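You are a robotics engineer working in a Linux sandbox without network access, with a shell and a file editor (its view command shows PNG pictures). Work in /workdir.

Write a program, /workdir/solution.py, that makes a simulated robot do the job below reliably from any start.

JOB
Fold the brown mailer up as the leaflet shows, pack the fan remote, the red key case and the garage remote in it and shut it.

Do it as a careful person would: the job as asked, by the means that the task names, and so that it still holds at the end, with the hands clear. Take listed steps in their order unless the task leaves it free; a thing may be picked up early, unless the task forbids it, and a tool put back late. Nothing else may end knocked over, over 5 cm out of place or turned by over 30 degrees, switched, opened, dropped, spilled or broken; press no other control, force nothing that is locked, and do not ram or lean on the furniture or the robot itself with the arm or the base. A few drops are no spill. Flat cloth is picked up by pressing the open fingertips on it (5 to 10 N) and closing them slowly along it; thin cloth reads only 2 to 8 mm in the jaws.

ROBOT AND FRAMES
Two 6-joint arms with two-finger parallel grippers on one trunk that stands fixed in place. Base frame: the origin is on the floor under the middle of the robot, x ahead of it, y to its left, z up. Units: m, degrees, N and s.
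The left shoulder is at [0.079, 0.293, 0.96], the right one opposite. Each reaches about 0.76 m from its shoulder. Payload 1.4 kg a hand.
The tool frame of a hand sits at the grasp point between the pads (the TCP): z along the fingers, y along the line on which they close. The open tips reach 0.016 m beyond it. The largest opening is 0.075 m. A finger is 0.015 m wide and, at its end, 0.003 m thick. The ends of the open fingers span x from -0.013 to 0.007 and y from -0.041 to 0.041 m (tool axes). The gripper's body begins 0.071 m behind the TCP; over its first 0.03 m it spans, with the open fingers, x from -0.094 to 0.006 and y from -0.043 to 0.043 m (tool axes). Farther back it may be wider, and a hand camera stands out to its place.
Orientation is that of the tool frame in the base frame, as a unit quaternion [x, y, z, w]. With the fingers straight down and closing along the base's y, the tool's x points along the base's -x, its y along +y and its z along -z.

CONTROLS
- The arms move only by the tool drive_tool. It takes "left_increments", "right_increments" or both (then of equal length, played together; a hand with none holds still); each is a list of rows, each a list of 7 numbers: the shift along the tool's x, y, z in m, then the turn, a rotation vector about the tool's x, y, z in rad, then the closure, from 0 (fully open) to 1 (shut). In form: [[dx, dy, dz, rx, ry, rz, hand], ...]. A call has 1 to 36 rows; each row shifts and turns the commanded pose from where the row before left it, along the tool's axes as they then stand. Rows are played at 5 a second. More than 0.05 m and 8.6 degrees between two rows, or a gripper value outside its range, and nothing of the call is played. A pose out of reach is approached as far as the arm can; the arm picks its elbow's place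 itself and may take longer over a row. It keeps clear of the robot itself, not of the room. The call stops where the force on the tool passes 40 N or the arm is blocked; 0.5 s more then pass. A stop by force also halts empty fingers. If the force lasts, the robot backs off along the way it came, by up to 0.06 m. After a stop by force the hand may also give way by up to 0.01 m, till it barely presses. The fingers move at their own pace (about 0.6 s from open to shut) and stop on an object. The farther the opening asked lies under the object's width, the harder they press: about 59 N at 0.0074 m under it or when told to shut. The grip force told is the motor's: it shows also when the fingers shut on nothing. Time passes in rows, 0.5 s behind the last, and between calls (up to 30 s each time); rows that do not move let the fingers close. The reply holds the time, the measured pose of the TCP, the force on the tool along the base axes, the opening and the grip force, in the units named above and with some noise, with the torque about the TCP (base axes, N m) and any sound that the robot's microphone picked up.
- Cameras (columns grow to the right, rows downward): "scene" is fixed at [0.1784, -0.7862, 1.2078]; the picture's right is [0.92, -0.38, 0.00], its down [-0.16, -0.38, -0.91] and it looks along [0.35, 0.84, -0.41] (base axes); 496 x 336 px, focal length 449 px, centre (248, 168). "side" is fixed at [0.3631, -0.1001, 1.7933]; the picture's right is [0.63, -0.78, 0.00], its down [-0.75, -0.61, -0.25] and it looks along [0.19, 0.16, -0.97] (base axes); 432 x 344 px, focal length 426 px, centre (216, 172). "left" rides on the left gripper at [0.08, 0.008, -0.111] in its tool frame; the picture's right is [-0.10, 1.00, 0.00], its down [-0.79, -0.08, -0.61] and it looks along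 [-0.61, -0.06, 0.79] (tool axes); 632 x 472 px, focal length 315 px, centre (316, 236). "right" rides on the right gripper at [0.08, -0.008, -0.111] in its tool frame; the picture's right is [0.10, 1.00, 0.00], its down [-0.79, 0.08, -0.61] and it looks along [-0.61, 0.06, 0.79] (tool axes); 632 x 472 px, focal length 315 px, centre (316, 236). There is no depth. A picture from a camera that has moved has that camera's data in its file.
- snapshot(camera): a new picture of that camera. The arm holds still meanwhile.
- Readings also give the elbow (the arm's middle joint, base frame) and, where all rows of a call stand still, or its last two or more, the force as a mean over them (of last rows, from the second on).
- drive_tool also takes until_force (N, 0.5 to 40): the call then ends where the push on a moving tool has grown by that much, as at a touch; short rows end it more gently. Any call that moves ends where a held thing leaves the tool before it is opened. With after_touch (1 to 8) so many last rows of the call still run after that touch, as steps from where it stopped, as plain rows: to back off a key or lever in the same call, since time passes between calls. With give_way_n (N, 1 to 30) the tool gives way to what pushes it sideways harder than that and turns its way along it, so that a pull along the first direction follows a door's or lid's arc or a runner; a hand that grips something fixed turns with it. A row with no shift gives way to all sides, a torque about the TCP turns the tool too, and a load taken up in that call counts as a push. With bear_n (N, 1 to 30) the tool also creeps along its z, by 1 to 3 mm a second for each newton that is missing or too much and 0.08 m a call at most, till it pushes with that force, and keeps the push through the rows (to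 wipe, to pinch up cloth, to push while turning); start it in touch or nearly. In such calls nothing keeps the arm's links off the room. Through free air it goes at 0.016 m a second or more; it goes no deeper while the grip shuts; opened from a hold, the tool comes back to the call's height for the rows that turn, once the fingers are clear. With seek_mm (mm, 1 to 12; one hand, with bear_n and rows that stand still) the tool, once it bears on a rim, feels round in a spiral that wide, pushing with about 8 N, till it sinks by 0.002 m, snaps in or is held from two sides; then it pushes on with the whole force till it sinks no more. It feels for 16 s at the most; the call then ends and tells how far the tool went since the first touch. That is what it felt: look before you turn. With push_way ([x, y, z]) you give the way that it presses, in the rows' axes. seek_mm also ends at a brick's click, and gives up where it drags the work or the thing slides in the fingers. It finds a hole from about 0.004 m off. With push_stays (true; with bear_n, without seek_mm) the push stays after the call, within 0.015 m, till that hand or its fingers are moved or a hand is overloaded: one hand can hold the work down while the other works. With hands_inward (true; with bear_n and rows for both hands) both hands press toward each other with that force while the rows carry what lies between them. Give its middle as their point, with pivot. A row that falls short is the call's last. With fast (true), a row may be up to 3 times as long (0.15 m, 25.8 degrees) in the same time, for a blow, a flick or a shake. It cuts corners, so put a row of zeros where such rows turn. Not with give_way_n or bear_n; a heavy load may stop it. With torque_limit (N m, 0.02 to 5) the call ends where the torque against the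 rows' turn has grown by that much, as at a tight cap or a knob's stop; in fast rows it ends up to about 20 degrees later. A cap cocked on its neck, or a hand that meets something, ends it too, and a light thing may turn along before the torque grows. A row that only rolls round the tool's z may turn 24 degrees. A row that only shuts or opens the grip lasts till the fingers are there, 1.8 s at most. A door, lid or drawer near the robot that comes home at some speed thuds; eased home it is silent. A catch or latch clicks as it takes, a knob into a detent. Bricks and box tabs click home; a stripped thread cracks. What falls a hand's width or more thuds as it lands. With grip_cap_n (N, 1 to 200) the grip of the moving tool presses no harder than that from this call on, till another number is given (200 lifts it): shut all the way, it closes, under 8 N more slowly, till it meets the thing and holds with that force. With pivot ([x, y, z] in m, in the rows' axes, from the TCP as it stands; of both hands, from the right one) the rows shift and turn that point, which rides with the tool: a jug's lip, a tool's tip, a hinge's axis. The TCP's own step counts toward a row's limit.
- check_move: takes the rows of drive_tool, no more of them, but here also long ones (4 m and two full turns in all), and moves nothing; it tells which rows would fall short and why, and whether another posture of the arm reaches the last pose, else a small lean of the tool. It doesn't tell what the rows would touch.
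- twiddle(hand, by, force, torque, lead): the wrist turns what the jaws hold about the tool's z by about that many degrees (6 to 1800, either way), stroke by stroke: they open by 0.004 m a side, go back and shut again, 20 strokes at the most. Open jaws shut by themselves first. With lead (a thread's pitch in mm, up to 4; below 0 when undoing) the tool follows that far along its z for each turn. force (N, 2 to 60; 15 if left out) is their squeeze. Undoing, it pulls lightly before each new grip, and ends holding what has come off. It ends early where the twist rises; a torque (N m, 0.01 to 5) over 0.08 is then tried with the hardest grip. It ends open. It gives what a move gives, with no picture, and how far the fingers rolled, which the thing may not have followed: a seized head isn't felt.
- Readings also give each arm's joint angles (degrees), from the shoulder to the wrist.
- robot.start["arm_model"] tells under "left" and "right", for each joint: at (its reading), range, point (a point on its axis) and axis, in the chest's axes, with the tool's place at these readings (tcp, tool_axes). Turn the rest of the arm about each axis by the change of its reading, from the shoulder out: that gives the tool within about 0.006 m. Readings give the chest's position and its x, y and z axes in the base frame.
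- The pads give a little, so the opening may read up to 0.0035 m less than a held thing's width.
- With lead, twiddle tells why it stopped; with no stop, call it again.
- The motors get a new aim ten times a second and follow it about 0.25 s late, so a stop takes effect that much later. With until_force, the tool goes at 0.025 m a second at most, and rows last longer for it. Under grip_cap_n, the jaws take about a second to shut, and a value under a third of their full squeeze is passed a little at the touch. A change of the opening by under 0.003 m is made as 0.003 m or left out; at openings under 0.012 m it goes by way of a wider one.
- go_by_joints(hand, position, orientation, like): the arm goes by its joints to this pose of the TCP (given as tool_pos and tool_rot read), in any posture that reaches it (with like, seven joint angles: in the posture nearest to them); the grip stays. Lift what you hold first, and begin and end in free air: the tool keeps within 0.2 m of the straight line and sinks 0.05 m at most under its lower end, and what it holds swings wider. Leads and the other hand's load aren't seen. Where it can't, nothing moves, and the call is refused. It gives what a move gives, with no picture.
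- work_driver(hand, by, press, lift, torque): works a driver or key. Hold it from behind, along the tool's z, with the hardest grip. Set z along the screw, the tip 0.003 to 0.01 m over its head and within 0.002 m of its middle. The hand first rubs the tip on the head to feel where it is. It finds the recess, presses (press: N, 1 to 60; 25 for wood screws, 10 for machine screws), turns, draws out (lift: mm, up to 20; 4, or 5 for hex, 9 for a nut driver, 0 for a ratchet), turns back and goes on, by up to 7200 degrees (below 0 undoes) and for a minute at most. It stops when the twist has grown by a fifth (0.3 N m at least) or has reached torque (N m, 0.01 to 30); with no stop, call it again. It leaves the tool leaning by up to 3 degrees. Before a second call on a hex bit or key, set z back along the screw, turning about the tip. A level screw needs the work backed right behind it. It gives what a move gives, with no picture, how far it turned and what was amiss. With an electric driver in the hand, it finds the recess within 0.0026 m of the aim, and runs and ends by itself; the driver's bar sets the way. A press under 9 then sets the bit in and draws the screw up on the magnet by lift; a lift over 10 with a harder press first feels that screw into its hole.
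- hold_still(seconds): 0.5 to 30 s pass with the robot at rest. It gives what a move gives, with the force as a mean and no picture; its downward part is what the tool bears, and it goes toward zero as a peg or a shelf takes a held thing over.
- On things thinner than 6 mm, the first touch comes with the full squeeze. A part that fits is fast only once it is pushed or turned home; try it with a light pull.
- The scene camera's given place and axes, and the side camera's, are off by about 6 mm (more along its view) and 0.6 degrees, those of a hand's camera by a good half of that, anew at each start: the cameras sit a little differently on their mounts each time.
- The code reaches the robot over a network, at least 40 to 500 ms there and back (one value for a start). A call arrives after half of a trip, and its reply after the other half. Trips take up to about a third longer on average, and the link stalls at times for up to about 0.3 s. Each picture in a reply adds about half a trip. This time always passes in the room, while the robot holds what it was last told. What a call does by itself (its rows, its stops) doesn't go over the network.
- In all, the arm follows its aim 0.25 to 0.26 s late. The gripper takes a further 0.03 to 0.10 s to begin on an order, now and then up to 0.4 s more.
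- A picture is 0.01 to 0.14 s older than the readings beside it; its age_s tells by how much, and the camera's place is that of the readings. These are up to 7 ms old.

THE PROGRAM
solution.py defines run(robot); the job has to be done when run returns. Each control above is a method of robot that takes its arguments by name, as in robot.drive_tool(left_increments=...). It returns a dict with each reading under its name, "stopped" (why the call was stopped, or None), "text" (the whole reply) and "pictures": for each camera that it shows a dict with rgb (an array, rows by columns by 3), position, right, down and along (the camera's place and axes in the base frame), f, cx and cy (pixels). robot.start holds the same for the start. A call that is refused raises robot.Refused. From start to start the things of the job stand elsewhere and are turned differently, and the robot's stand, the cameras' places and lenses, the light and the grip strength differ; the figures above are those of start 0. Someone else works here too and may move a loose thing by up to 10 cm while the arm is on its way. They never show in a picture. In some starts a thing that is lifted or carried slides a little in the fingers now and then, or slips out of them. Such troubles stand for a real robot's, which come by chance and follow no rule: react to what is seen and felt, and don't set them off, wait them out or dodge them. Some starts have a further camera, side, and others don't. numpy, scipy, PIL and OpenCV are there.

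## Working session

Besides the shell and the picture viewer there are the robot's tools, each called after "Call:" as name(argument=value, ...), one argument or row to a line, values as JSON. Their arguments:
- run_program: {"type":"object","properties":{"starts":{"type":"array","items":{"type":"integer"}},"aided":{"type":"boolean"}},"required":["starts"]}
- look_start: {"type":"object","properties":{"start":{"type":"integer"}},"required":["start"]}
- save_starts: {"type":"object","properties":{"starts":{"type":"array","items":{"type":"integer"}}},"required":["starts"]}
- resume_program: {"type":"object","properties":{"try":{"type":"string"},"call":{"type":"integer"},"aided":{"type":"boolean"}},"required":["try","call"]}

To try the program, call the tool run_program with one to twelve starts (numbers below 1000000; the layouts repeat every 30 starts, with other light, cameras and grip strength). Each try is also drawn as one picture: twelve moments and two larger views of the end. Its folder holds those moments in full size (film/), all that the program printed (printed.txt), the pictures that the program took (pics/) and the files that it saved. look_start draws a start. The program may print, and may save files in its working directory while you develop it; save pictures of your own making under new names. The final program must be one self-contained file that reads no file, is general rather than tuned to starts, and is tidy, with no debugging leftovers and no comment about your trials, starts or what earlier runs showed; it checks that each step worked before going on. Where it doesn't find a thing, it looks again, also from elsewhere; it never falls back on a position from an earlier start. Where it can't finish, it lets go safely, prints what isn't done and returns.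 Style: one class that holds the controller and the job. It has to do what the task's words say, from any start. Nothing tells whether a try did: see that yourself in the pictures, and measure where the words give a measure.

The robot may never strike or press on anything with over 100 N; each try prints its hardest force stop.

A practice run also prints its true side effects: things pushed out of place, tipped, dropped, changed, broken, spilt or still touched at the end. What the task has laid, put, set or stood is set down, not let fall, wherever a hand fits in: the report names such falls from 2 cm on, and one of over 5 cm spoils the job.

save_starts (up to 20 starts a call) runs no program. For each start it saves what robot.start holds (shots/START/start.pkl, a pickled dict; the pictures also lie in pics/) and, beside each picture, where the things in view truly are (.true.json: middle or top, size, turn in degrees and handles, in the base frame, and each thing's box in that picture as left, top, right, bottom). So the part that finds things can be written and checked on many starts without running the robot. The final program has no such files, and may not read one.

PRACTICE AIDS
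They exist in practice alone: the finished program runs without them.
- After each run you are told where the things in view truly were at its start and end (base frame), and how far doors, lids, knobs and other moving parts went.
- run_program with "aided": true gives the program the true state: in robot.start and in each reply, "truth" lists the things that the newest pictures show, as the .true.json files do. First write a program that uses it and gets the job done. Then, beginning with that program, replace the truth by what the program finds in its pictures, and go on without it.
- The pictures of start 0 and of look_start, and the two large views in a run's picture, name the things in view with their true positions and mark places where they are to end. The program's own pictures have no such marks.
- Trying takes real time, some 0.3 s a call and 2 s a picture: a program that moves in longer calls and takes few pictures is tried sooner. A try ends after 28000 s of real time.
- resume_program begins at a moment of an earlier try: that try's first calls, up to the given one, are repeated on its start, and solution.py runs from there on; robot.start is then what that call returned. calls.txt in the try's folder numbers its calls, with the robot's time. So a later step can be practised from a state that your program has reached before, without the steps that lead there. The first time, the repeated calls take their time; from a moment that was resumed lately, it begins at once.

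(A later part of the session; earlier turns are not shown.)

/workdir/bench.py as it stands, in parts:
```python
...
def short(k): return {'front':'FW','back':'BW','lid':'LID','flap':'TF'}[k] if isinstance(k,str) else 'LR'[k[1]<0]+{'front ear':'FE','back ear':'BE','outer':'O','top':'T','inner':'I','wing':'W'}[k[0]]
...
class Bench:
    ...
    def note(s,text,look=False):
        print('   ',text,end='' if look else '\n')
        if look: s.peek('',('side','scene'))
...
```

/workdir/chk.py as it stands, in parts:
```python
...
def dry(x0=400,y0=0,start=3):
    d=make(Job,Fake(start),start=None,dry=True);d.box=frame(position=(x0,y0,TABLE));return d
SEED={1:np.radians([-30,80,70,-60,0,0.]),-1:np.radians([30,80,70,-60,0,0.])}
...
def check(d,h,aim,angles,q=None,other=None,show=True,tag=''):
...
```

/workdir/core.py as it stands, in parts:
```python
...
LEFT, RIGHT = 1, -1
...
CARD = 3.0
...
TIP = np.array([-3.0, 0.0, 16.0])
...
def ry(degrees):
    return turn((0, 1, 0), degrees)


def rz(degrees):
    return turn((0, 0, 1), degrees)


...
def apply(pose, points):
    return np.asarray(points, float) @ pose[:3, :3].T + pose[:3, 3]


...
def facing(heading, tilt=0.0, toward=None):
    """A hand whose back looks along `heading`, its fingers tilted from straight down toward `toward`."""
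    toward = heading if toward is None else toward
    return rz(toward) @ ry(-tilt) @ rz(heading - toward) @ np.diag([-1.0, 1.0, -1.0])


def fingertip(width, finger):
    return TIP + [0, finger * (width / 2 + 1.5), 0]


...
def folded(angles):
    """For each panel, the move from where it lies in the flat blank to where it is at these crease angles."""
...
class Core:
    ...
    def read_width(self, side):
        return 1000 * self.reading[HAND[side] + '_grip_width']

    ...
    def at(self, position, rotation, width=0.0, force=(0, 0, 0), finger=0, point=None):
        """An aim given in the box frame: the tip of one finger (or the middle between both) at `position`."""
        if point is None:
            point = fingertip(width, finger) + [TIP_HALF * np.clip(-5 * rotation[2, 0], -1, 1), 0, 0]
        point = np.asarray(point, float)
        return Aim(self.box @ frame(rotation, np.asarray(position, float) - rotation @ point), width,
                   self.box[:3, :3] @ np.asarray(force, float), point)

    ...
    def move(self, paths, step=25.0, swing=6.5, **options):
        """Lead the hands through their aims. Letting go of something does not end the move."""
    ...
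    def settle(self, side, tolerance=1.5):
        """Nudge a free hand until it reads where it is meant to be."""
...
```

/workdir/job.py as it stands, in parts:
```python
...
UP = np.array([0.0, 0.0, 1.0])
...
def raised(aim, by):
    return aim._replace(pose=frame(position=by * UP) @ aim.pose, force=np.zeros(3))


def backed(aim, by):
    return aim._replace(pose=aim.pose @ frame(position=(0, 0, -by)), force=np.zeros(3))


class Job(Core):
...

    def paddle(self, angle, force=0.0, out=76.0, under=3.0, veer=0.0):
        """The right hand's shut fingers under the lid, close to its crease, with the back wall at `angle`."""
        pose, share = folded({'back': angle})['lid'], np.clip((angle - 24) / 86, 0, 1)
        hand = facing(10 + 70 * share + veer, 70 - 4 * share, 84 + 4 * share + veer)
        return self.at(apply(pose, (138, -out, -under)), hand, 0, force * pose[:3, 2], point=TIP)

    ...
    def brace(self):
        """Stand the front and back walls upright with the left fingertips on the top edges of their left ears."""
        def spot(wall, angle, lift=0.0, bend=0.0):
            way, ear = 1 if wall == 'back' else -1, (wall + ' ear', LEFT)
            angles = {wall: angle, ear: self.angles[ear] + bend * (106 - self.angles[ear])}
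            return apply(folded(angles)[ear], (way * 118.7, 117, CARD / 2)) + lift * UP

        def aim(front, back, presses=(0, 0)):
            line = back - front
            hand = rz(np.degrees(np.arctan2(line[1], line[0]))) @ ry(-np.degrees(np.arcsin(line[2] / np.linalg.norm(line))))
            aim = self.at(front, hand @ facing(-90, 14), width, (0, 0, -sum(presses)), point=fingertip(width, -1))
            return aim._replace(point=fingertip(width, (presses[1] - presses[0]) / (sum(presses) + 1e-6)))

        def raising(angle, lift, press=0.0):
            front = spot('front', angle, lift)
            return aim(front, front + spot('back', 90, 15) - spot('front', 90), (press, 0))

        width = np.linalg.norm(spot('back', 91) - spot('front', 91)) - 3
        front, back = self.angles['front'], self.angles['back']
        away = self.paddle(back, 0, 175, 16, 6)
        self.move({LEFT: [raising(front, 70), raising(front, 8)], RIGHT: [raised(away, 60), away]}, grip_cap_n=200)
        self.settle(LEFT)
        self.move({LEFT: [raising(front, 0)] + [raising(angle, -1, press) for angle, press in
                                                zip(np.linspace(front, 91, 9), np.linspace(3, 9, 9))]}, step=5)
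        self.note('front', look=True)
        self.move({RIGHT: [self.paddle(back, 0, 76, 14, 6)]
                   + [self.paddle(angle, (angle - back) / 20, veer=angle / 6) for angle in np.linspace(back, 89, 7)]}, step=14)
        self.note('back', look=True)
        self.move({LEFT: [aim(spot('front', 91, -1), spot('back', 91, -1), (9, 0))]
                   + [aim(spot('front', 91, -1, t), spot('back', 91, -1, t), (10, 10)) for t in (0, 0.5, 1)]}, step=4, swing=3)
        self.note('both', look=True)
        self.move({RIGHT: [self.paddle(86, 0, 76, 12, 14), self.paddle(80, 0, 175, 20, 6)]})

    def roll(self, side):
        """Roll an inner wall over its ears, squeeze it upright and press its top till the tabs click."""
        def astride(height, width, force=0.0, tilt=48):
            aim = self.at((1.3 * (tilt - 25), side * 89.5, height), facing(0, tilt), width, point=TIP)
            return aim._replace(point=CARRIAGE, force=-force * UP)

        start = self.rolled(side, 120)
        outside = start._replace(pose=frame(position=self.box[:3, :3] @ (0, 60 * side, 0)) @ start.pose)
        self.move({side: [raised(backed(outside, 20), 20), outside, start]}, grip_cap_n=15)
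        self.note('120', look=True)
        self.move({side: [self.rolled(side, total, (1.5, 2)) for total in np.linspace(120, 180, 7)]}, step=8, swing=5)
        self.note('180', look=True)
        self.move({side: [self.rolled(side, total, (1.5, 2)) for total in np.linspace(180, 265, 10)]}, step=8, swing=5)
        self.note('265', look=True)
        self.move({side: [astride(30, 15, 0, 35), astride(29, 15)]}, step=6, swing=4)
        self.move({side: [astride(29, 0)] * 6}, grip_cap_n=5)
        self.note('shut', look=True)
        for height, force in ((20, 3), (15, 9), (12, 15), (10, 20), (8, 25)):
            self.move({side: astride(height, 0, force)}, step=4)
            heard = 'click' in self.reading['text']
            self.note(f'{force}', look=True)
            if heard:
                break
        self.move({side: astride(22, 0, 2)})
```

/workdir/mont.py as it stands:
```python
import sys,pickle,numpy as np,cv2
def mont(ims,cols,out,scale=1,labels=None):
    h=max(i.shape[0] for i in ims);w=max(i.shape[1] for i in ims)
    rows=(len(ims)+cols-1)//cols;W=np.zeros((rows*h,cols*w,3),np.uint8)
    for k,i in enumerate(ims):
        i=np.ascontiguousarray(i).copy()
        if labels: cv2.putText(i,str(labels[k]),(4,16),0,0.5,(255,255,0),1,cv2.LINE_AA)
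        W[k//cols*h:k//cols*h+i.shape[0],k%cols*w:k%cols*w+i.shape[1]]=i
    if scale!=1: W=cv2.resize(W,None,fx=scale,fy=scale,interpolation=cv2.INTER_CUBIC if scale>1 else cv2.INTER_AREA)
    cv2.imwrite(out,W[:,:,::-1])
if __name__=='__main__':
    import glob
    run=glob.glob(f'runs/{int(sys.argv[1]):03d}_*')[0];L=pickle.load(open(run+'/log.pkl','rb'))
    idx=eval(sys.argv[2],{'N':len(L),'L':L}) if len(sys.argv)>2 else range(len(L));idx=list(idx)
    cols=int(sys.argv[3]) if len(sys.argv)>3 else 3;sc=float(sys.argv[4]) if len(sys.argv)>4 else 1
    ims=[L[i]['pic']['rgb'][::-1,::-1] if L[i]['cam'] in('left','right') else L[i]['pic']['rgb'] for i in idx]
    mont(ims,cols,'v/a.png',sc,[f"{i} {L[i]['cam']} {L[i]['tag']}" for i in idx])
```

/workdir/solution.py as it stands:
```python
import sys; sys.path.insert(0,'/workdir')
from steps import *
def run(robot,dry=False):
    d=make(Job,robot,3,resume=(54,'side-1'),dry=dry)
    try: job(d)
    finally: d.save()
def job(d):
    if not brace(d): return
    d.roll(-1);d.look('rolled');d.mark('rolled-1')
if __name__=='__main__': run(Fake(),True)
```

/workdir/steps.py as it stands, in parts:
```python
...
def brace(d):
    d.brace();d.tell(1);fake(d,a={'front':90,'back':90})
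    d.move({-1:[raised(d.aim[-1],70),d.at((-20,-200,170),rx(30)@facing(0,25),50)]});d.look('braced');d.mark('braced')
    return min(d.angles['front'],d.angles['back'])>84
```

```bash
cd /workdir && cat > t1.py <<'E'
from chk import *
d=dry(417,-38)
A={'front':90,('front ear',-1):96,('back ear',-1):92,('outer',-1):60,('inner',-1):28}
import itertools
for ang in (50,70,89):
    res=[]
    for hd,tl,tw in itertools.product((20,40,60,80,100,120),(45,55,65,75),(80,90,100,110)):
        pose=folded({'back':ang})['lid']
        ok=True;g=99;lim=99
        for out,under in((76,3),(150,14)):
            aim=d.at(apply(pose,(138,-out,-under)),facing(hd,tl,tw),0,point=TIP)
            j,r=check(d,-1,aim,{**A,'back':ang},q=SEED[-1],show=False)
            if r['miss']>1 or r['table']<8: ok=False;break
            g=min(g,min(v[0] for k,v in r['g'].items() if k not in('lid','back',('wing',-1))));lim=min(lim,r['lim']);w=r['g']['wing',-1]
            if out==76: w0=w[0]
        if ok: res.append((round(g),round(lim),round(w0),hd,tl,tw))
    res.sort(reverse=True);print(ang,[r for r in res if r[1]>4][:14])
E
python3 t1.py
```

```text
50 [(17, 23, -1, 40, 45, 90), (16, 43, -1, 40, 45, 80), (16, 27, -1, 60, 45, 90), (16, 14, -1, 100, 45, 100), (15, 31, -1, 80, 45, 90), (15, 21, -1, 40, 55, 90), (15, 20, -1, 20, 45, 90), (15, 5, -1, 100, 55, 100), (14, 41, -1, 20, 45, 80), (14, 25, -1, 60, 55, 90), (14, 20, -1, 100, 45, 90), (14, 14, -1, 40, 65, 90), (13, 29, -1, 80, 55, 90), (13, 19, -1, 60, 65, 90)]
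70 [(17, 25, -1, 20, 45, 90), (15, 43, -1, 20, 45, 80), (15, 25, -1, 40, 55, 90), (15, 23, -1, 20, 55, 90), (15, 6, -1, 80, 55, 100), (14, 34, -1, 20, 55, 80), (13, 19, -1, 40, 65, 90), (13, 7, -1, 60, 75, 90), (12, 23, -1, 80, 65, 90), (12, 22, -1, 60, 65, 90), (12, 16, 0, 20, 65, 90), (11, 31, -1, 80, 55, 90), (10, 28, -1, 60, 55, 90), (10, 9, -1, 100, 55, 100)]
89 [(14, 14, -1, 40, 45, 100), (14, 12, -1, 20, 45, 100), (11, 16, -1, 60, 45, 100), (11, 6, -1, 40, 55, 100), (7, 30, -1, 20, 45, 90), (6, 31, -1, 40, 45, 90), (4, 44, -1, 20, 45, 80), (4, 29, -1, 40, 55, 90), (4, 22, -1, 20, 65, 90), (4, 9, -1, 60, 55, 100), (3, 44, -1, 40, 45, 80), (3, 28, -1, 20, 55, 90), (2, 36, 1, 80, 45, 90), (2, 33, -1, 60, 45, 90)]
```

```bash
cd /workdir && python3 - <<'E'
s=open('job.py').read()
s=s.replace("def paddle(self, angle, force=0.0, out=76.0, under=3.0, veer=0.0):","def paddle(self, angle, force=0.0, out=76.0, under=3.0, steep=False):")
s=s.replace("hand = facing(10 + 70 * share + veer, 70 - 4 * share, 84 + 4 * share + veer)",
"hand = facing(10 + 70 * share, 70 - 4 * share, 84 + 4 * share)\n        if steep:\n            hand = facing(40, 46, np.interp(angle, [60, 90], [88, 98]))")
s=s.replace("away = self.paddle(back, 0, 175, 16, 6)","away = self.paddle(back, 0, 160, 16, True)")
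s=s.replace("[self.paddle(back, 0, 76, 14, 6)]","[self.paddle(back, 0, 76, 14, True)]")
s=s.replace("veer=angle / 6)","steep=True)")
s=s.replace("[self.paddle(86, 0, 76, 12, 14), self.paddle(80, 0, 175, 20, 6)]","[self.paddle(86, 0, 76, 12, True), self.paddle(80, 0, 160, 20, True)]")
open('job.py','w').write(s)
E
python3 solution.py | grep -E "WARN|Err|mark|line" | cut -c1-250 | head -8
```

```text
  WARN 262 touch r RW -1 fing-1; touch r LID -1 fing-1
  WARN 265 touch l LID 2 fing+1; touch l LW 2 fing+1
== mark braced
  WARN 266 touch l LID 2 fing+1; touch l LW 2 fing+1; touch r RI -1 fing-1; touch r RO 1 fing-1; touch r RT -1 fing-1
  WARN 267 touch l LID 2 fing+1; touch l LW 2 fing+1; touch r RO -1 fing-1; touch r RT -1 fing-1; touch r RI -1 fing-1
  WARN 268 touch l LID 2 fing+1; touch l LW 2 fing+1; touch r RI -1 fing-1; touch r RFE 1 fing+1
  WARN 269 touch l LID 2 fing+1; touch l LW 2 fing+1; touch r RFE 0 fing+1; touch r RI 2 plate
  WARN 270 touch l LID 2 fing+1; touch l LW 2 fing+1; touch r RBE -1 fing-1; touch r RI 3 plate
```

Call:
resume_program(
  try="054_start3",
  call=259,
  aided=true,
)

```text
start 3: the program ran to its end; ended at 563 s after 15 calls; force stops 0; side effects: parcel left front ear is still touched; picture: runs/055_start3/film.png
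truly, at the start (base frame, m): brown mailer middle [0.422, -0.046, 0.741], turned -88.0 degrees; fan remote middle [0.529, 0.18, 0.748], turned -78.0 degrees; brown mailer inside top [0.426, -0.046, 0.743], turned -88.0 degrees; red key case middle [0.342, -0.4, 0.748], turned 69.0 degrees; garage remote middle [0.316, 0.246, 0.748], turned 164.0 degrees; brown mailer right front ear middle [0.337, -0.165, 0.741], turned to -0.0 degrees (shut 90.0, open 0.0); brown mailer front wall middle [0.332, -0.049, 0.741], turned to 0.0 degrees (shut 90.0, open 0.0); brown mailer left front ear middle [0.328, 0.067, 0.741], turned to -0.0 degrees (shut 90.0, open 0.0); brown mailer right outer wall middle [0.427, -0.171, 0.741], turned to -0.0 degrees (shut 90.0, open 0.0); brown mailer right wall top middle [0.428, -0.206, 0.741], turned to 0.0 degrees (shut 90.0, open 0.0); brown mailer left wall top middle [0.416, 0.114, 0.741], turned to 0.0 degrees (shut 90.0, open 0.0); brown mailer left outer wall middle [0.417, 0.079, 0.741], turned to -0.0 degrees (shut 90.0, open 0.0); brown mailer left inner wall middle [0.415, 0.148, 0.741], turned to 0.0 degrees (shut 90.0, open 0.0); brown mailer right inner wall middle [0.429, -0.24, 0.741], turned to 0.0 degrees (shut 90.0, open 0.0); brown mailer right back ear middle [0.515, -0.159, 0.741], turned to 0.0 degrees (shut 90.0, open 0.0); brown mailer back wall middle [0.513, -0.042, 0.741], turned to -0.0 degrees (shut 90.0, open 0.0)
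truly, at the end (base frame, m): brown mailer middle [0.409, -0.041, 0.741], turned -93.0 degrees; fan remote middle [0.529, 0.18, 0.748], turned -78.0 degrees; brown mailer inside top [0.413, -0.041, 0.743], turned -93.0 degrees; red key case middle [0.342, -0.4, 0.748], turned 69.0 degrees; garage remote middle [0.316, 0.246, 0.748], turned 164.0 degrees; brown mailer left wall top middle [0.415, 0.089, 0.797], turned to 1.2 degrees (shut 90.0, open 0.0); brown mailer left inner wall middle [0.415, 0.092, 0.831], turned to 27.8 degrees (shut 90.0, open 0.0); brown mailer left outer wall middle [0.414, 0.07, 0.768], turned to 57.1 degrees (shut 90.0, open 0.0); brown mailer left front ear middle [0.381, 0.044, 0.771], turned to 104.7 degrees (shut 90.0, open 0.0); brown mailer left back ear middle [0.472, 0.046, 0.782], turned to 91.1 degrees (shut 90.0, open 0.0); brown mailer front wall middle [0.352, -0.038, 0.773], turned to 92.3 degrees (shut 90.0, open 0.0); brown mailer right inner wall middle [0.404, -0.168, 0.833], turned to 28.6 degrees (shut 90.0, open 0.0); brown mailer back wall middle [0.489, -0.044, 0.765], turned to 49.1 degrees (shut 90.0, open 0.0); brown mailer left lid wing middle [0.553, 0.059, 0.833], turned to -0.0 degrees (shut 90.0, open 0.0); brown mailer right wall top middle [0.404, -0.167, 0.799], turned to 1.4 degrees (shut 90.0, open 0.0); brown mailer lid middle [0.547, -0.047, 0.832], turned to -0.4 degrees (shut 90.0, open 0.0)
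truly, parts that move: brown mailer right front ear turns from 90 (shut) to 0 (open) degrees: -0 at the start, -0 to 120.1 on the way, 96.7 at the end; brown mailer front wall turns from 90 (shut) to 0 (open) degrees: 0 at the start, 0 to 92.3 on the way, 92.3 at the end; brown mailer left front ear turns from 90 (shut) to 0 (open) degrees: -0 at the start, -0 to 118.2 on the way, 104.7 at the end; brown mailer right outer wall turns from 90 (shut) to 0 (open) degrees: -0 at the start, -0.2 to 106.8 on the way, 60.3 at the end; brown mailer right wall top turns from 90 (shut) to 0 (open) degrees: 0 at the start, -1.9 to 6.2 on the way, 1.4 at the end; brown mailer left wall top turns from 90 (shut) to 0 (open) degrees: 0 at the start, -2 to 5.9 on the way, 1.2 at the end; brown mailer left outer wall turns from 90 (shut) to 0 (open) degrees: -0 at the start, -0.1 to 105.4 on the way, 57.1 at the end; brown mailer left inner wall turns from 90 (shut) to 0 (open) degrees: 0 at the start, 0 to 52.8 on the way, 27.8 at the end
    front  [1]  t 548.5 FW92 LFE110 LBE91 LO58 LT1 LI28 RBE92 RO60 RT1 RI28 RW1 | ([0.417, -0.038, 0.741], 0.0, 0)
    back  [3]  t 553.0 BW49 LFE103 LBE91 LO57 LT1 LI28 RBE92 RO69 RT2 RI30 | ([0.41, -0.041, 0.741], -2.0, 0)
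    both  [5]  t 556.8 BW49 LFE104 LBE91 LO57 LT1 LI28 RBE92 RO70 RT2 RI30 | ([0.409, -0.041, 0.741], -3.0, 0)
    l tip [ 1.  84.2 56.9] err [ 2.1  1.6 -2.9] [-0.2  0.5  1.2] F [ 0.8  1.8 21.1] w 58.5 0.1
  [6] braced t 562.5 FW92 BW49 LFE105 LBE91 LO57 LT1 LI28 RT1 RI29 | ([0.409, -0.041, 0.741], -3.0, 0)
== mark braced call 274
```

```bash
cd /workdir && cat runs/055_start3/printed.txt | cut -c1-200 | tail -12; python3 - <<'E'
import pickle,cv2,numpy as np
from mont import mont
L=pickle.load(open('runs/055_start3/log.pkl','rb'))
ims=[]
for i in (0,2,1,3):
    im=L[i]['pic']['rgb']
    ims.append(cv2.resize(im[60:260,90:330] if L[i]['cam']=='side' else im[50:250,150:390],None,fx=2.5,fy=2.5,interpolation=cv2.INTER_CUBIC))
mont(ims,2,'v/a.png',1,[0,2,1,3])
E
```

```text
    front  [1]  t 548.5 FW92 LFE110 LBE91 LO58 LT1 LI28 RBE92 RO60 RT1 RI28 RW1 | ([0.417, -0.038, 0.741], 0.0, 0)
    back  [3]  t 553.0 BW49 LFE103 LBE91 LO57 LT1 LI28 RBE92 RO69 RT2 RI30 | ([0.41, -0.041, 0.741], -2.0, 0)
    both  [5]  t 556.8 BW49 LFE104 LBE91 LO57 LT1 LI28 RBE92 RO70 RT2 RI30 | ([0.409, -0.041, 0.741], -3.0, 0)
    l tip [ 1.  84.2 56.9] err [ 2.1  1.6 -2.9] [-0.2  0.5  1.2] F [ 0.8  1.8 21.1] w 58.5 0.1
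  [6] braced t 562.5 FW92 BW49 LFE105 LBE91 LO57 LT1 LI28 RT1 RI29 | ([0.409, -0.041, 0.741], -3.0, 0)
== mark braced call 274
```

View /workdir/v/a.png

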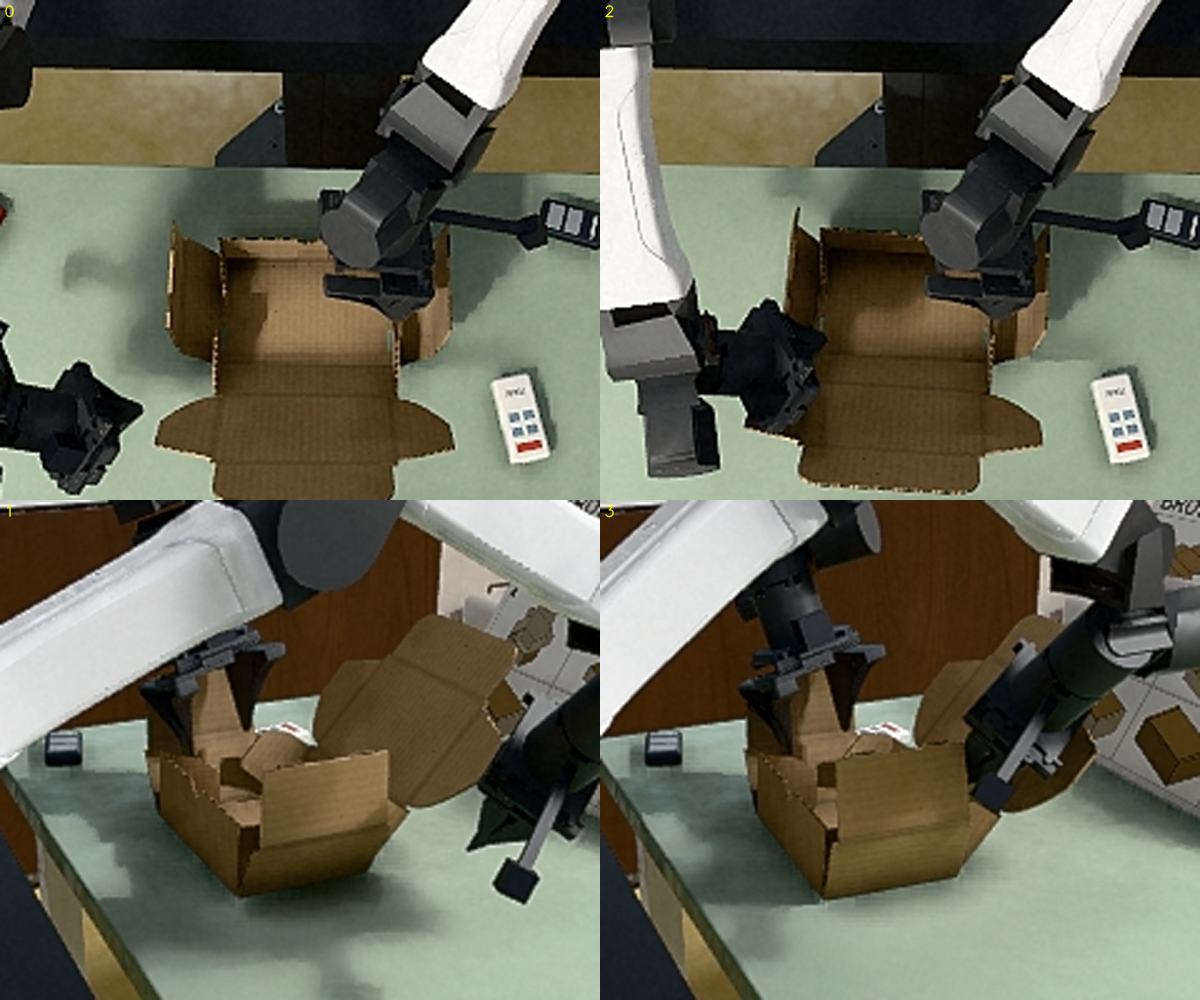

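```bash
cd /workdir
cat > t1.py <<'E'
from chk import *
import itertools
A={'front':90,('front ear',-1):96,('back ear',-1):92,('outer',-1):60,('inner',-1):28}
res=[]
ds=[dry(417,-38),dry(380,0)]
for hd,tl,tw in itertools.product((-10,10,30),(50,58,66),(88,94,100)):
    row=[];lim=99;ok=True;tb=99
    for d in ds:
      for ang,out,under in((48,130,14),(48,74,12),(48,74,3),(66,74,3),(84,74,3)):
        pose=folded({'back':ang})['back']
        aim=d.at(apply(pose,(59+47,-out,-under)),facing(hd,tl,tw),0,point=TIP)
        j,r=check(d,-1,aim,{**A,'back':ang},q=SEED[-1],show=False)
        if r['miss']>1: ok=False;break
        g=min(((v[0],short(k)) for k,v in r['g'].items() if k not in('back','floor',('back ear',-1))));lim=min(lim,r['lim']);tb=min(tb,r['table'])
        if d is ds[0]: row.append(f'{g[0]:.0f}{g[1]}')
    if ok: print(hd,tl,tw,'lim %.0f table %.0f'%(lim,tb),row)
E
python3 t1.py
```

```text
-10 50 88 lim 37 table 40 ['30RW', '-1RW', '-0RW', '1LID', '0RI']
-10 50 94 lim 23 table 33 ['29RW', '-0RW', '-1RW', '-1RW', '-1RW']
-10 58 88 lim 30 table 25 ['35RW', '-1RW', '0RW', '1RW', '0RT']
-10 58 94 lim 17 table 18 ['34RW', '-1RW', '-1RW', '-1RW', '-1RW']
-10 66 88 lim 22 table 11 ['38RW', '3RW', '-1RW', '1RW', '-1RO']
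-10 66 94 lim 1 table 3 ['38RW', '0RW', '2RW', '1RW', '-1RW']
10 50 88 lim 38 table 48 ['18RW', '-1RW', '-1RW', '-1RW', '-1RW']
10 50 94 lim 23 table 48 ['19RW', '-1RW', '-1RW', '0RW', '-0RW']
10 58 88 lim 30 table 35 ['25RW', '-1RW', '-1RW', '-1RW', '-1RW']
10 58 94 lim 18 table 35 ['26RW', '-1RW', '-1RW', '-1RW', '-1RW']
10 66 88 lim 22 table 21 ['31RW', '-1RW', '-1RW', '1RW', '0RW']
10 66 94 lim 6 table 22 ['32RW', '-1RW', '0RW', '1RW', '0RW']
30 50 88 lim 38 table 50 ['6RW', '-1RW', '-1RW', '-1RW', '-1RW']
30 50 94 lim 26 table 49 ['5RW', '-1RW', '-1RW', '-1LID', '-1RW']
30 50 100 lim 7 table 49 ['8RW', '-1RW', '-1RW', '-1RW', '-1RW']
30 58 88 lim 30 table 37 ['14RW', '-1RW', '-1RW', '-1RI', '-1RI']
30 58 94 lim 21 table 36 ['13RW', '-1RW', '-1LID', '-1RW', '-1RW']
30 66 88 lim 22 table 19 ['22RW', '-1RW', '-1LID', '-1RW', '-1RI']
30 66 94 lim 12 table 23 ['21RW', '-1RW', '-1RW', '-1RW', '-1RW']
```

```bash
cd /workdir && cat > t1.py <<'E'
from chk import *
import itertools
A={'back':60,('front ear',-1):96,('back ear',-1):92,('outer',-1):60,('inner',-1):28}
ds=[dry(417,-38),dry(370,0)]
for hd,tl,tw in itertools.product((45,70,95,120),(45,55),(40,55,70)):
    row=[];lim=99;ok=True;tb=99;pl=99;hh=999
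    for d in ds:
      for ang,under in((48,14),(48,3),(66,3),(90,3)):
        pose=folded({'front':ang})['front']
        aim=d.at(apply(pose,(-59-45,-70,-under)),facing(hd,tl,tw),0,point=TIP)
        o=d.at((-30,88,61),facing(-90,14),57,point=fingertip(57,-1))
        j,r=check(d,-1,aim,{**A,'front':ang},q=SEED[-1],other=o,show=False)
        if r['miss']>1: ok=False;break
        g=min(((v[0],short(k)) for k,v in r['g'].items() if k not in('front','floor',('front ear',-1))));lim=min(lim,r['lim']);tb=min(tb,r['table']);pl=min(pl,r['plat']);hh=min(hh,r['hands'])
        if d is ds[0]: row.append(f"{g[0]:.0f}{g[1]}/{r['g']['front'][0]:.0f}")
    if ok: print(hd,tl,tw,'lim %.0f table %.0f plat %.0f hands %.0f'%(lim,tb,pl,hh),row)
E
python3 t1.py
```

```text
45 45 40 lim 13 table 44 plat -7 hands 78 ['41RI/-0', '36RI/-1', '29RI/-1', '17RI/-0']
45 45 55 lim 13 table 44 plat 1 hands 84 ['19RI/-1', '15RI/-1', '9RI/-1', '3RI/-1']
45 45 70 lim 18 table 47 plat 12 hands 88 ['4RI/-1', '-0RI/-1', '-1RI/-1', '-1RI/-1']
45 55 40 lim 5 table 16 plat 12 hands 99 ['48RI/-1', '42RI/-1', '35RI/-1', '22RI/0']
45 55 55 lim 6 table 15 plat 21 hands 106 ['20RI/-1', '18RI/-1', '14RI/-1', '9RI/-1']
45 55 70 lim 12 table 20 plat 27 hands 111 ['0RI/-1', '2RI/-1', '3RI/-1', '0RI/-1']
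70 45 40 lim 13 table 55 plat 14 hands 83 ['46RO/-0', '42RO/-1', '37RO/-1', '21RI/2']
70 45 55 lim 12 table 47 plat 25 hands 91 ['39RI/-1', '31RI/-1', '21RI/-1', '5RI/0']
70 45 70 lim 16 table 44 plat 39 hands 95 ['20RI/-1', '13RI/-1', '2RI/-1', '-1RI/-1']
70 55 40 lim 6 table 29 plat 3 hands 103 ['46RO/2', '41RO/-1', '36RO/-1', '29RI/5']
70 55 55 lim 5 table 19 plat 19 hands 112 ['44RO/-1', '37RI/-1', '27RI/-1', '11RI/2']
70 55 70 lim 9 table 15 plat 35 hands 116 ['20RI/-0', '13RI/-1', '5RI/-1', '1RI/-1']
95 45 40 lim 12 table 58 plat -3 hands 77 ['46RO/2', '42RO/0', '38RI/-1', '22RI/2']
95 45 55 lim 10 table 62 plat 8 hands 84 ['40RI/-1', '32RI/-1', '21RI/-1', '4RI/0']
95 45 70 lim 13 table 52 plat 27 hands 89 ['24RI/-1', '16RI/-1', '7RI/0', '2RI/-1']
95 55 40 lim 5 table 41 plat -13 hands 98 ['46RO/6', '41RO/-1', '37RO/0', '29RI/4']
95 55 55 lim 3 table 39 plat -2 hands 106 ['43RO/2', '38RO/-1', '30RI/-1', '15RI/1']
95 55 70 lim 6 table 25 plat 20 hands 112 ['31RI/-1', '23RI/-1', '13RI/-1', '3RI/-1']
120 45 40 lim 9 table 55 plat -9 hands 96 ['47RO/1', '44RO/-1', '39RO/-1', '33RO/1']
120 45 55 lim 8 table 56 plat -9 hands 96 ['44RO/-1', '40RI/-1', '30RI/-0', '19RI/-1']
120 45 70 lim 10 table 59 plat -2 hands 95 ['28RI/-0', '21RI/-1', '12RI/-1', '4RI/-0']
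120 55 40 lim 1 table 39 plat -27 hands 115 ['47RO/4', '43RO/-1', '38RO/-1', '31RO/3']
120 55 55 lim 2 table 39 plat -9 hands 117 ['44RO/1', '40RO/-1', '34RI/-1', '17RI/-0']
120 55 70 lim 4 table 43 plat -6 hands 117 ['31RI/-1', '24RI/-1', '13RI/-1', '2RI/-1']
```

```bash
cd /workdir && python3 - <<'E'
s=open('job.py').read()
s=s.replace("def paddle(self, angle, force=0.0, out=76.0, under=3.0, steep=False):","def paddle(self, angle, force=0.0, out=76.0, under=3.0):")
s=s.replace("\n        if steep:\n            hand = facing(40, 46, np.interp(angle, [60, 90], [88, 98]))","")
a=s.index("        def aim(front, back, presses");b=s.index("    def roll(self")
s=s[:a]+'''        def aim(back, bend=0.0, presses=(0, 0)):
            line = spot('back', 91, 0, bend) - spot('front', 91, 0, bend)
            hand, width = rz(np.degrees(np.arctan2(line[1], line[0]))) @ facing(-90, 14), np.linalg.norm(line) - 3
            aim = self.at(back, hand, width, (0, 0, -sum(presses)), point=fingertip(width, 1))
            return aim._replace(point=fingertip(width, (presses[1] - presses[0] + 1e-6) / (sum(presses) + 1e-6)))

        def prop(angle, under=3.0, force=0.0):
            pose = folded({'front': angle})['front']
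            return self.at(apply(pose, (-104, -70, -under)), facing(70, 45, 46), 0, force * pose[:3, 2], point=TIP)

        front, back = self.angles['front'], self.angles['back']
        away = backed(prop(front, 16), 40)
        self.move({LEFT: [aim(spot('back', back, 70)), aim(spot('back', back, 8))],
                   RIGHT: [raised(away, 70), away, prop(front, 14)]}, grip_cap_n=200)
        self.settle(LEFT)
        self.move({LEFT: [aim(spot('back', back)), aim(spot('back', back, -1), 0, (0, 4))], RIGHT: prop(front, 5)}, step=5)
        self.note('landed', look=True)
        shares = np.linspace(0, 1, 11)[1:]
        self.move({LEFT: [aim(spot('back', back + t * (91 - back), -1), 0, (0, 4 + 5 * t)) for t in shares],
                   RIGHT: [prop(front + t * (90 - front), 3, 3 * t) for t in np.minimum(1, 1.4 * shares)]}, step=5)
        self.note('up', look=True)
        self.move({LEFT: [aim(spot('back', 91, -1, t), t, (10, 10)) for t in (0, 0.5, 1)]}, step=4, swing=3)
        self.note('both', look=True)
        self.move({RIGHT: [prop(85, 12), backed(prop(80, 16), 40)]})

'''+s[b:]
open('job.py','w').write(s)
E
python3 solution.py | grep -E "WARN|Err|mark|line" | cut -c1-250 | head -9
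```

```text
  WARN 260 touch r RI 1 fing+1; touch r FW -0 fing-1
  WARN 261 touch r FW -1 fing-1; touch r RFE 1 fing-1
  WARN 262 touch r FW -1 fing-1; touch r RFE -1 fing-1
  WARN 263 touch r RFE -0 fing-1
  WARN 264 touch r RFE -1 fing-1
  WARN 265 touch l LID 1 fing+1; touch l LW 1 fing+1
== mark braced
  WARN 266 touch l LID 1 fing+1; touch l LW 1 fing+1; touch r RI -1 fing-1; touch r RO 1 fing-1; touch r RT -1 fing-1
  WARN 267 touch l LID 1 fing+1; touch l LW 1 fing+1; touch r RO -1 fing-1; touch r RT -1 fing-1; touch r RI -1 fing-1
```

```bash
cd /workdir && sed -i 's/^    d.brace();d.tell(1)/    d.move({-1:raised(d.aim[-1],90)});d.brace();d.tell(1)/' steps.py && python3 solution.py | grep -E "WARN|Err|mark|line" | cut -c1-250 | head -3
```

```text
  WARN 261 touch r FW -0 fing-1
  WARN 262 touch r FW -1 fing-1; touch r RFE 1 fing-1
  WARN 263 touch r FW -1 fing-1; touch r RFE -1 fing-1
```

Call:
resume_program(
  try="054_start3",
  call=259,
  aided=true,
)

```text
start 3: the program ran to its end; ended at 566 s after 15 calls; force stops 0; side effects: parcel left back ear is still touched; parcel left side is still touched; picture: runs/056_start3/film.png
truly, at the start (base frame, m): brown mailer middle [0.422, -0.046, 0.741], turned -88.0 degrees; fan remote middle [0.529, 0.18, 0.748], turned -78.0 degrees; brown mailer inside top [0.426, -0.046, 0.743], turned -88.0 degrees; red key case middle [0.342, -0.4, 0.748], turned 69.0 degrees; garage remote middle [0.316, 0.246, 0.748], turned 164.0 degrees; brown mailer right front ear middle [0.337, -0.165, 0.741], turned to -0.0 degrees (shut 90.0, open 0.0); brown mailer front wall middle [0.332, -0.049, 0.741], turned to 0.0 degrees (shut 90.0, open 0.0); brown mailer left front ear middle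 [0.328, 0.067, 0.741], turned to -0.0 degrees (shut 90.0, open 0.0); brown mailer right outer wall middle [0.427, -0.171, 0.741], turned to -0.0 degrees (shut 90.0, open 0.0); brown mailer right wall top middle [0.428, -0.206, 0.741], turned to 0.0 degrees (shut 90.0, open 0.0); brown mailer left wall top middle [0.416, 0.114, 0.741], turned to 0.0 degrees (shut 90.0, open 0.0); brown mailer left outer wall middle [0.417, 0.079, 0.741], turned to -0.0 degrees (shut 90.0, open 0.0); brown mailer left inner wall middle [0.415, 0.148, 0.741], turned to 0.0 degrees (shut 90.0, open 0.0); brown mailer right inner wall middle [0.429, -0.24, 0.741], turned to 0.0 degrees (shut 90.0, open 0.0); brown mailer right back ear middle [0.515, -0.159, 0.741], turned to 0.0 degrees (shut 90.0, open 0.0); brown mailer back wall middle [0.513, -0.042, 0.741], turned to -0.0 degrees (shut 90.0, open 0.0)
truly, at the end (base frame, m): brown mailer middle [0.349, -0.043, 0.78], turned -24.0 degrees; fan remote middle [0.527, 0.191, 0.748], turned -89.0 degrees; brown mailer inside top [0.351, -0.04, 0.779], turned -24.0 degrees; red key case middle [0.342, -0.4, 0.748], turned 69.0 degrees; garage remote middle [0.316, 0.246, 0.748], turned 164.0 degrees; brown mailer left back ear middle [0.297, 0.058, 0.77], turned to 93.2 degrees (shut 90.0, open 0.0); brown mailer left outer wall middle [0.248, 0.017, 0.797], turned to 43.2 degrees (shut 90.0, open 0.0); brown mailer left wall top middle [0.231, 0.041, 0.815], turned to 1.1 degrees (shut 90.0, open 0.0); brown mailer back wall middle [0.379, 0.026, 0.744], turned to 46.4 degrees (shut 90.0, open 0.0); brown mailer left lid wing middle [0.319, 0.15, 0.751], turned to 0.0 degrees (shut 90.0, open 0.0); brown mailer left inner wall middle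 [0.229, 0.066, 0.838], turned to 27.8 degrees (shut 90.0, open 0.0); brown mailer left front ear middle [0.262, -0.018, 0.843], turned to 89.6 degrees (shut 90.0, open 0.0); brown mailer lid middle [0.415, 0.107, 0.751], turned to -0.2 degrees (shut 90.0, open 0.0); brown mailer right inner wall middle [0.492, -0.04, 0.849], turned to 28.3 degrees (shut 90.0, open 0.0); brown mailer right wall top middle [0.481, -0.06, 0.823], turned to 1.2 degrees (shut 90.0, open 0.0); brown mailer right front ear middle [0.424, -0.089, 0.843], turned to 96.4 degrees (shut 90.0, open 0.0)
truly, parts that move: brown mailer right front ear turns from 90 (shut) to 0 (open) degrees: -0 at the start, -0 to 96.7 on the way, 96.4 at the end; brown mailer front wall turns from 90 (shut) to 0 (open) degrees: 0 at the start, 0 to 62.4 on the way, 61.3 at the end; brown mailer left front ear turns from 90 (shut) to 0 (open) degrees: -0 at the start, -0 to 101.2 on the way, 89.6 at the end; brown mailer right outer wall turns from 90 (shut) to 0 (open) degrees: -0 at the start, -0 to 60.2 on the way, 59.4 at the end; brown mailer right wall top turns from 90 (shut) to 0 (open) degrees: 0 at the start, 0 to 1.2 on the way, 1.2 at the end; brown mailer left wall top turns from 90 (shut) to 0 (open) degrees: 0 at the start, 0 to 1.2 on the way, 1.1 at the end; brown mailer left outer wall turns from 90 (shut) to 0 (open) degrees: -0 at the start, -0 to 57.5 on the way, 43.2 at the end; brown mailer left inner wall turns from 90 (shut) to 0 (open) degrees: 0 at the start, 0 to 27.8 on the way, 27.8 at the end
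    landed  [1]  t 546.4 FW52 BW47 LFE101 LBE93 LO58 LT1 LI28 RFE97 RO60 RT1 | ([0.419, -0.038, 0.749], 1.0, 8)
    up  [3]  t 550.4 FW62 BW44 LFE91 LBE92 LO43 LT1 LI28 RFE96 RO60 RT1 | ([0.391, -0.049, 0.778], 35.0, 38)
    both  [5]  t 557.3 FW61 BW46 LFE90 LBE92 LO42 LT1 LI28 RFE96 RO59 | ([0.35, -0.044, 0.78], 66.0, 42)
  WARN 272 UNREACH -74 ('right', array([   5.,   31.,  109.,   53.,   49., -120.])); LIMIT -2 ('right', 5)
    l tip [74.9 83.  13.8] err [ 20.3  51.7 -45.9] [10.6 -4.7  0. ] F [1.6 3.2 1. ] w 61.8 0.1
  WARN 273 UNREACH -121 ('right', array([ 10.,  63.,  24.,  83.,  53., -61.])); LIMIT -2 ('right', 5)
  [6] braced t 565.5 BW46 LFE90 LBE93 LO43 LT1 LI28 RFE96 RT1 RI28 | ([0.349, -0.043, 0.78], 66.0, 42)
== mark braced call 274
```

```bash
cd /workdir
python3 - <<'E'
s=open('job.py').read()
a=s.index("        def aim(back, bend=0.0");b=s.index("    def roll(self")
s=s[:a]+'''        def aim(front, back, presses=(0, 0)):
            line = back - front
            hand = rz(np.degrees(np.arctan2(line[1], line[0]))) @ ry(-np.degrees(np.arcsin(line[2] / np.linalg.norm(line))))
            aim = self.at(front, hand @ facing(-90, 14), width, (0, 0, -sum(presses)), point=fingertip(width, -1))
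            return aim._replace(point=fingertip(width, (presses[1] - presses[0] - 1e-6) / (sum(presses) + 1e-6)))

        def raising(angle, lift, press=0.0):
            front = spot('front', angle, lift)
            return aim(front, front + spot('back', 90, 15) - spot('front', 90), (press, 0))

        def astride(angle, width, press=0.0):
            ear = 'back ear', RIGHT
            tip = apply(folded({'back': angle, ear: self.angles[ear]})[ear], (95, -126, CARD / 2))
            return self.at(tip, facing(0, np.interp(angle, [45, 90], [12, 42])), width, -press * UP, point=TIP)

        width = np.linalg.norm(spot('back', 91) - spot('front', 91)) - 3
        front, back = self.angles['front'], self.angles['back']
        self.move({LEFT: [raising(front, 70), raising(front, 8)]}, grip_cap_n=200)
        self.settle(LEFT)
        self.move({LEFT: [raising(front, 0)] + [raising(angle, -1, press) for angle, press in
                                                zip(np.linspace(front, 91, 9), np.linspace(3, 9, 9))]}, step=5)
        self.note('front', look=True)
        self.move({RIGHT: [raised(astride(back, 22), 90), raised(astride(back, 22), 30)]})
        self.move({RIGHT: astride(back, 22)}, step=8)
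        self.move({RIGHT: [astride(back, 0)] * 5}, grip_cap_n=12)
        self.note(f'grip {self.read_width(RIGHT):.1f}', look=True)
        self.move({RIGHT: [astride(back + t * (90 - back), 0, 7 * t) for t in np.linspace(0, 1, 9)]}, step=6, swing=4)
        self.note('back', look=True)
        self.move({LEFT: [aim(spot('front', 91, -1), spot('back', 91, -1), (9, 0))]
                   + [aim(spot('front', 91, -1, t), spot('back', 91, -1, t), (10, 10)) for t in (0, 0.5, 1)]}, step=4, swing=3)
        self.note('both', look=True)
        self.move({RIGHT: [astride(90, 0), astride(90, 22), astride(90, 22), backed(astride(90, 22), 45)]})

'''+s[b:]
open('job.py','w').write(s)
s=open('steps.py').read()
s=s.replace("d.move({-1:raised(d.aim[-1],90)});d.brace()","d.move({-1:raised(d.aim[-1],110)});d.brace()")
open('steps.py','w').write(s)
E
python3 solution.py | grep -E "WARN|Err|mark|line" | cut -c1-250 | head -12
```

```text
  WARN 264 touch r RI 1 fing-1
  WARN 265 touch r RBE -1 fing-1
  WARN 266 touch r RBE -1 fing-1; touch r RI 2 plate
  WARN 267 touch r RI 2 plate
  WARN 268 touch r RI 1 fing-1
  WARN 269 touch l LID 2 fing+1; touch l LW 2 fing+1
== mark braced
  WARN 270 touch l LID 2 fing+1; touch l LW 2 fing+1; touch r RI -1 fing-1; touch r RO 1 fing-1; touch r RT -1 fing-1
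  WARN 271 touch l LID 2 fing+1; touch l LW 2 fing+1; touch r RO -1 fing-1; touch r RT -1 fing-1; touch r RI -1 fing-1
  WARN 272 touch l LID 2 fing+1; touch l LW 2 fing+1; touch r RI -1 fing-1; touch r RFE 1 fing+1
  WARN 273 touch l LID 2 fing+1; touch l LW 2 fing+1; touch r RFE 0 fing+1; touch r RI 2 plate
  WARN 274 touch l LID 2 fing+1; touch l LW 2 fing+1; touch r RBE -1 fing-1; touch r RI 3 plate
```

```bash
cd /workdir && sed -i 's/return self.at(tip, facing(0, np.interp(angle, \[45, 90\], \[12, 42\]))/return self.at(tip, rx(-8) @ facing(0, np.interp(angle, [45, 90], [12, 42]))/' job.py && python3 solution.py | grep -E "WARN|Err|mark|line" | cut -c1-250 | head -7
```

```text
  WARN 265 touch r RBE -1 fing-1
  WARN 266 touch r RBE -1 fing-1; HANDS 2 ('w2', 'w2')
  WARN 269 touch l LID 2 fing+1; touch l LW 2 fing+1
== mark braced
  WARN 270 touch l LID 2 fing+1; touch l LW 2 fing+1; touch r RI -1 fing-1; touch r RO 1 fing-1; touch r RT -1 fing-1
  WARN 271 touch l LID 2 fing+1; touch l LW 2 fing+1; touch r RO -1 fing-1; touch r RT -1 fing-1; touch r RI -1 fing-1
  WARN 272 touch l LID 2 fing+1; touch l LW 2 fing+1; touch r RI -1 fing-1; touch r RFE 1 fing+1
```

```bash
cd /workdir && for c in "5 12" "5 22" "3 12" "4 4"; do set -- $c; sed -i -E "s/rx\(-[0-9]+\) @ facing\(0, np.interp\(angle, \[45, 90\], \[[0-9]+, 42\]\)\)/rx(-$1) @ facing(0, np.interp(angle, [45, 90], [$2, 42]))/" job.py; echo "== $c"; python3 solution.py | grep -E "WARN|Err|mark|line" | cut -c1-250 | sed '/mark/q'; done
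```

```text
== 5 12
  WARN 265 touch r RBE -1 fing-1
  WARN 266 touch r RBE -1 fing-1; HANDS 12 ('w2', 'w2'); touch r RI -0 plate
  WARN 267 touch r RI -0 plate
  WARN 268 touch r RI -0 plate
  WARN 269 touch l LID 2 fing+1; touch l LW 2 fing+1
== mark braced
== 5 22
  WARN 265 touch r RBE -1 fing-1
  WARN 266 touch r RBE -1 fing-1; HANDS 13 ('w2', 'w2'); touch r RI -0 plate
  WARN 267 touch r RI -0 plate
  WARN 268 touch r RI -0 plate
  WARN 269 touch l LID 2 fing+1; touch l LW 2 fing+1
== mark braced
== 3 12
  WARN 265 touch r RBE -1 fing-1
  WARN 266 touch r RBE -1 fing-1; touch r RI -1 plate
  WARN 267 touch r RI -1 plate
  WARN 268 touch r RI -1 plate
  WARN 269 touch l LID 2 fing+1; touch l LW 2 fing+1
== mark braced
== 4 4
  WARN 265 touch r RBE -1 fing-1
  WARN 266 touch r RBE -1 fing-1; touch r RI -1 plate
  WARN 267 touch r RI -1 plate
  WARN 268 touch r RI -1 plate
  WARN 269 touch l LID 2 fing+1; touch l LW 2 fing+1
== mark braced
```

```bash
cd /workdir && sed -i -E "s/rx\(-[0-9]+\) @ facing\(0, np.interp\(angle, \[45, 90\], \[[0-9]+, 42\]\)\)/rx(-8) @ facing(0, np.interp(angle, [45, 90], [18, 36]))/; s/hand @ facing\(-90, 14\)/hand @ facing(-90, 18)/" job.py; python3 solution.py | grep -E "WARN|Err|mark|line" | cut -c1-250 | sed '/mark/q'
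```

```text
  WARN 265 touch r RBE -1 fing-1
  WARN 266 touch r RBE -1 fing-1
  WARN 269 touch l LID 2 fing+1; touch l LW 2 fing+1
== mark braced
```

Call:
resume_program(
  try="054_start3",
  call=259,
  aided=true,
)

```text
start 3: the program ran to its end; ended at 573 s after 21 calls; force stops 0; side effects: parcel left side is still touched; parcel left front ear is still touched; picture: runs/057_start3/film.png
truly, at the start (base frame, m): brown mailer middle [0.422, -0.046, 0.741], turned -88.0 degrees; fan remote middle [0.529, 0.18, 0.748], turned -78.0 degrees; brown mailer inside top [0.426, -0.046, 0.743], turned -88.0 degrees; red key case middle [0.342, -0.4, 0.748], turned 69.0 degrees; garage remote middle [0.316, 0.246, 0.748], turned 164.0 degrees; brown mailer right front ear middle [0.337, -0.165, 0.741], turned to -0.0 degrees (shut 90.0, open 0.0); brown mailer front wall middle [0.332, -0.049, 0.741], turned to 0.0 degrees (shut 90.0, open 0.0); brown mailer left front ear middle [0.328, 0.067, 0.741], turned to -0.0 degrees (shut 90.0, open 0.0); brown mailer right outer wall middle [0.427, -0.171, 0.741], turned to -0.0 degrees (shut 90.0, open 0.0); brown mailer right wall top middle [0.428, -0.206, 0.741], turned to 0.0 degrees (shut 90.0, open 0.0); brown mailer left wall top middle [0.416, 0.114, 0.741], turned to 0.0 degrees (shut 90.0, open 0.0); brown mailer left outer wall middle [0.417, 0.079, 0.741], turned to -0.0 degrees (shut 90.0, open 0.0); brown mailer left inner wall middle [0.415, 0.148, 0.741], turned to 0.0 degrees (shut 90.0, open 0.0); brown mailer right inner wall middle [0.429, -0.24, 0.741], turned to 0.0 degrees (shut 90.0, open 0.0); brown mailer right back ear middle [0.515, -0.159, 0.741], turned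 to 0.0 degrees (shut 90.0, open 0.0); brown mailer back wall middle [0.513, -0.042, 0.741], turned to -0.0 degrees (shut 90.0, open 0.0)
truly, at the end (base frame, m): brown mailer middle [0.418, -0.034, 0.741], turned -85.0 degrees; fan remote middle [0.529, 0.18, 0.748], turned -78.0 degrees; brown mailer inside top [0.422, -0.034, 0.743], turned -85.0 degrees; red key case middle [0.342, -0.4, 0.748], turned 69.0 degrees; garage remote middle [0.316, 0.246, 0.748], turned 164.0 degrees; brown mailer left outer wall middle [0.407, 0.089, 0.749], turned to 13.7 degrees (shut 90.0, open 0.0); brown mailer left front ear middle [0.354, 0.035, 0.779], turned to 124.4 degrees (shut 90.0, open 0.0); brown mailer left wall top middle [0.404, 0.123, 0.757], turned to 0.7 degrees (shut 90.0, open 0.0); brown mailer left inner wall middle [0.401, 0.149, 0.779], turned to 27.3 degrees (shut 90.0, open 0.0); brown mailer left back ear middle [0.464, 0.06, 0.781], turned to 91.5 degrees (shut 90.0, open 0.0); brown mailer front wall middle [0.342, -0.041, 0.767], turned to 56.2 degrees (shut 90.0, open 0.0); brown mailer right inner wall middle [0.43, -0.163, 0.833], turned to 28.3 degrees (shut 90.0, open 0.0); brown mailer back wall middle [0.494, -0.027, 0.768], turned to 56.5 degrees (shut 90.0, open 0.0); brown mailer right wall top middle [0.43, -0.161, 0.799], turned to 1.2 degrees (shut 90.0, open 0.0); brown mailer left lid wing middle [0.534, 0.082, 0.842], turned to -0.0 degrees (shut 90.0, open 0.0); brown mailer right outer wall middle [0.428, -0.143, 0.769], turned to 59.7 degrees (shut 90.0, open 0.0)
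truly, parts that move: brown mailer right front ear turns from 90 (shut) to 0 (open) degrees: -0 at the start, -0 to 96.7 on the way, 96.6 at the end; brown mailer front wall turns from 90 (shut) to 0 (open) degrees: 0 at the start, 0 to 92.3 on the way, 56.2 at the end; brown mailer left front ear turns from 90 (shut) to 0 (open) degrees: -0 at the start, -0 to 127.8 on the way, 124.4 at the end; brown mailer right outer wall turns from 90 (shut) to 0 (open) degrees: -0 at the start, -0 to 60.2 on the way, 59.7 at the end; brown mailer right wall top turns from 90 (shut) to 0 (open) degrees: 0 at the start, 0 to 1.2 on the way, 1.2 at the end; brown mailer left wall top turns from 90 (shut) to 0 (open) degrees: 0 at the start, 0 to 1.2 on the way, 0.7 at the end; brown mailer left outer wall turns from 90 (shut) to 0 (open) degrees: -0 at the start, -0 to 57.5 on the way, 13.7 at the end; brown mailer left inner wall turns from 90 (shut) to 0 (open) degrees: 0 at the start, 0 to 27.8 on the way, 27.3 at the end
    front  [1]  t 550.3 FW92 BW48 LFE110 LBE91 LO58 LT1 LI28 RT1 RI28 | ([0.417, -0.038, 0.741], 0.0, 0)
    grip 2.6  [3]  t 558.7 BW48 LFE107 LBE91 LO57 LT1 LI28 RFE97 RBE97 RO60 RT1 RI28 | ([0.42, -0.039, 0.742], 3.0, 1)
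    back  [5]  t 562.3 BW68 LFE104 LBE91 LO57 LT1 LI28 RFE97 RBE96 RO60 RT1 RI28 | ([0.419, -0.037, 0.741], 4.0, 0)
    both  [7]  t 566.1 BW73 LFE128 LBE105 LO19 LI27 RFE97 RBE95 RO60 RT1 RI28 | ([0.418, -0.037, 0.741], 4.0, 0)
    l tip [-30.6 103.2  12.4] err [-30.9  20.7 -47.3] [ 5.9  6.5 -1.1] F [ 1.5 -2.2  3.2] w 58.8 0.0
  [8] braced t 572.1 FW56 BW56 LFE124 LBE92 LO14 LI27 RO60 RT1 RI28 | ([0.418, -0.034, 0.741], 5.0, 0)
== mark braced call 280
```

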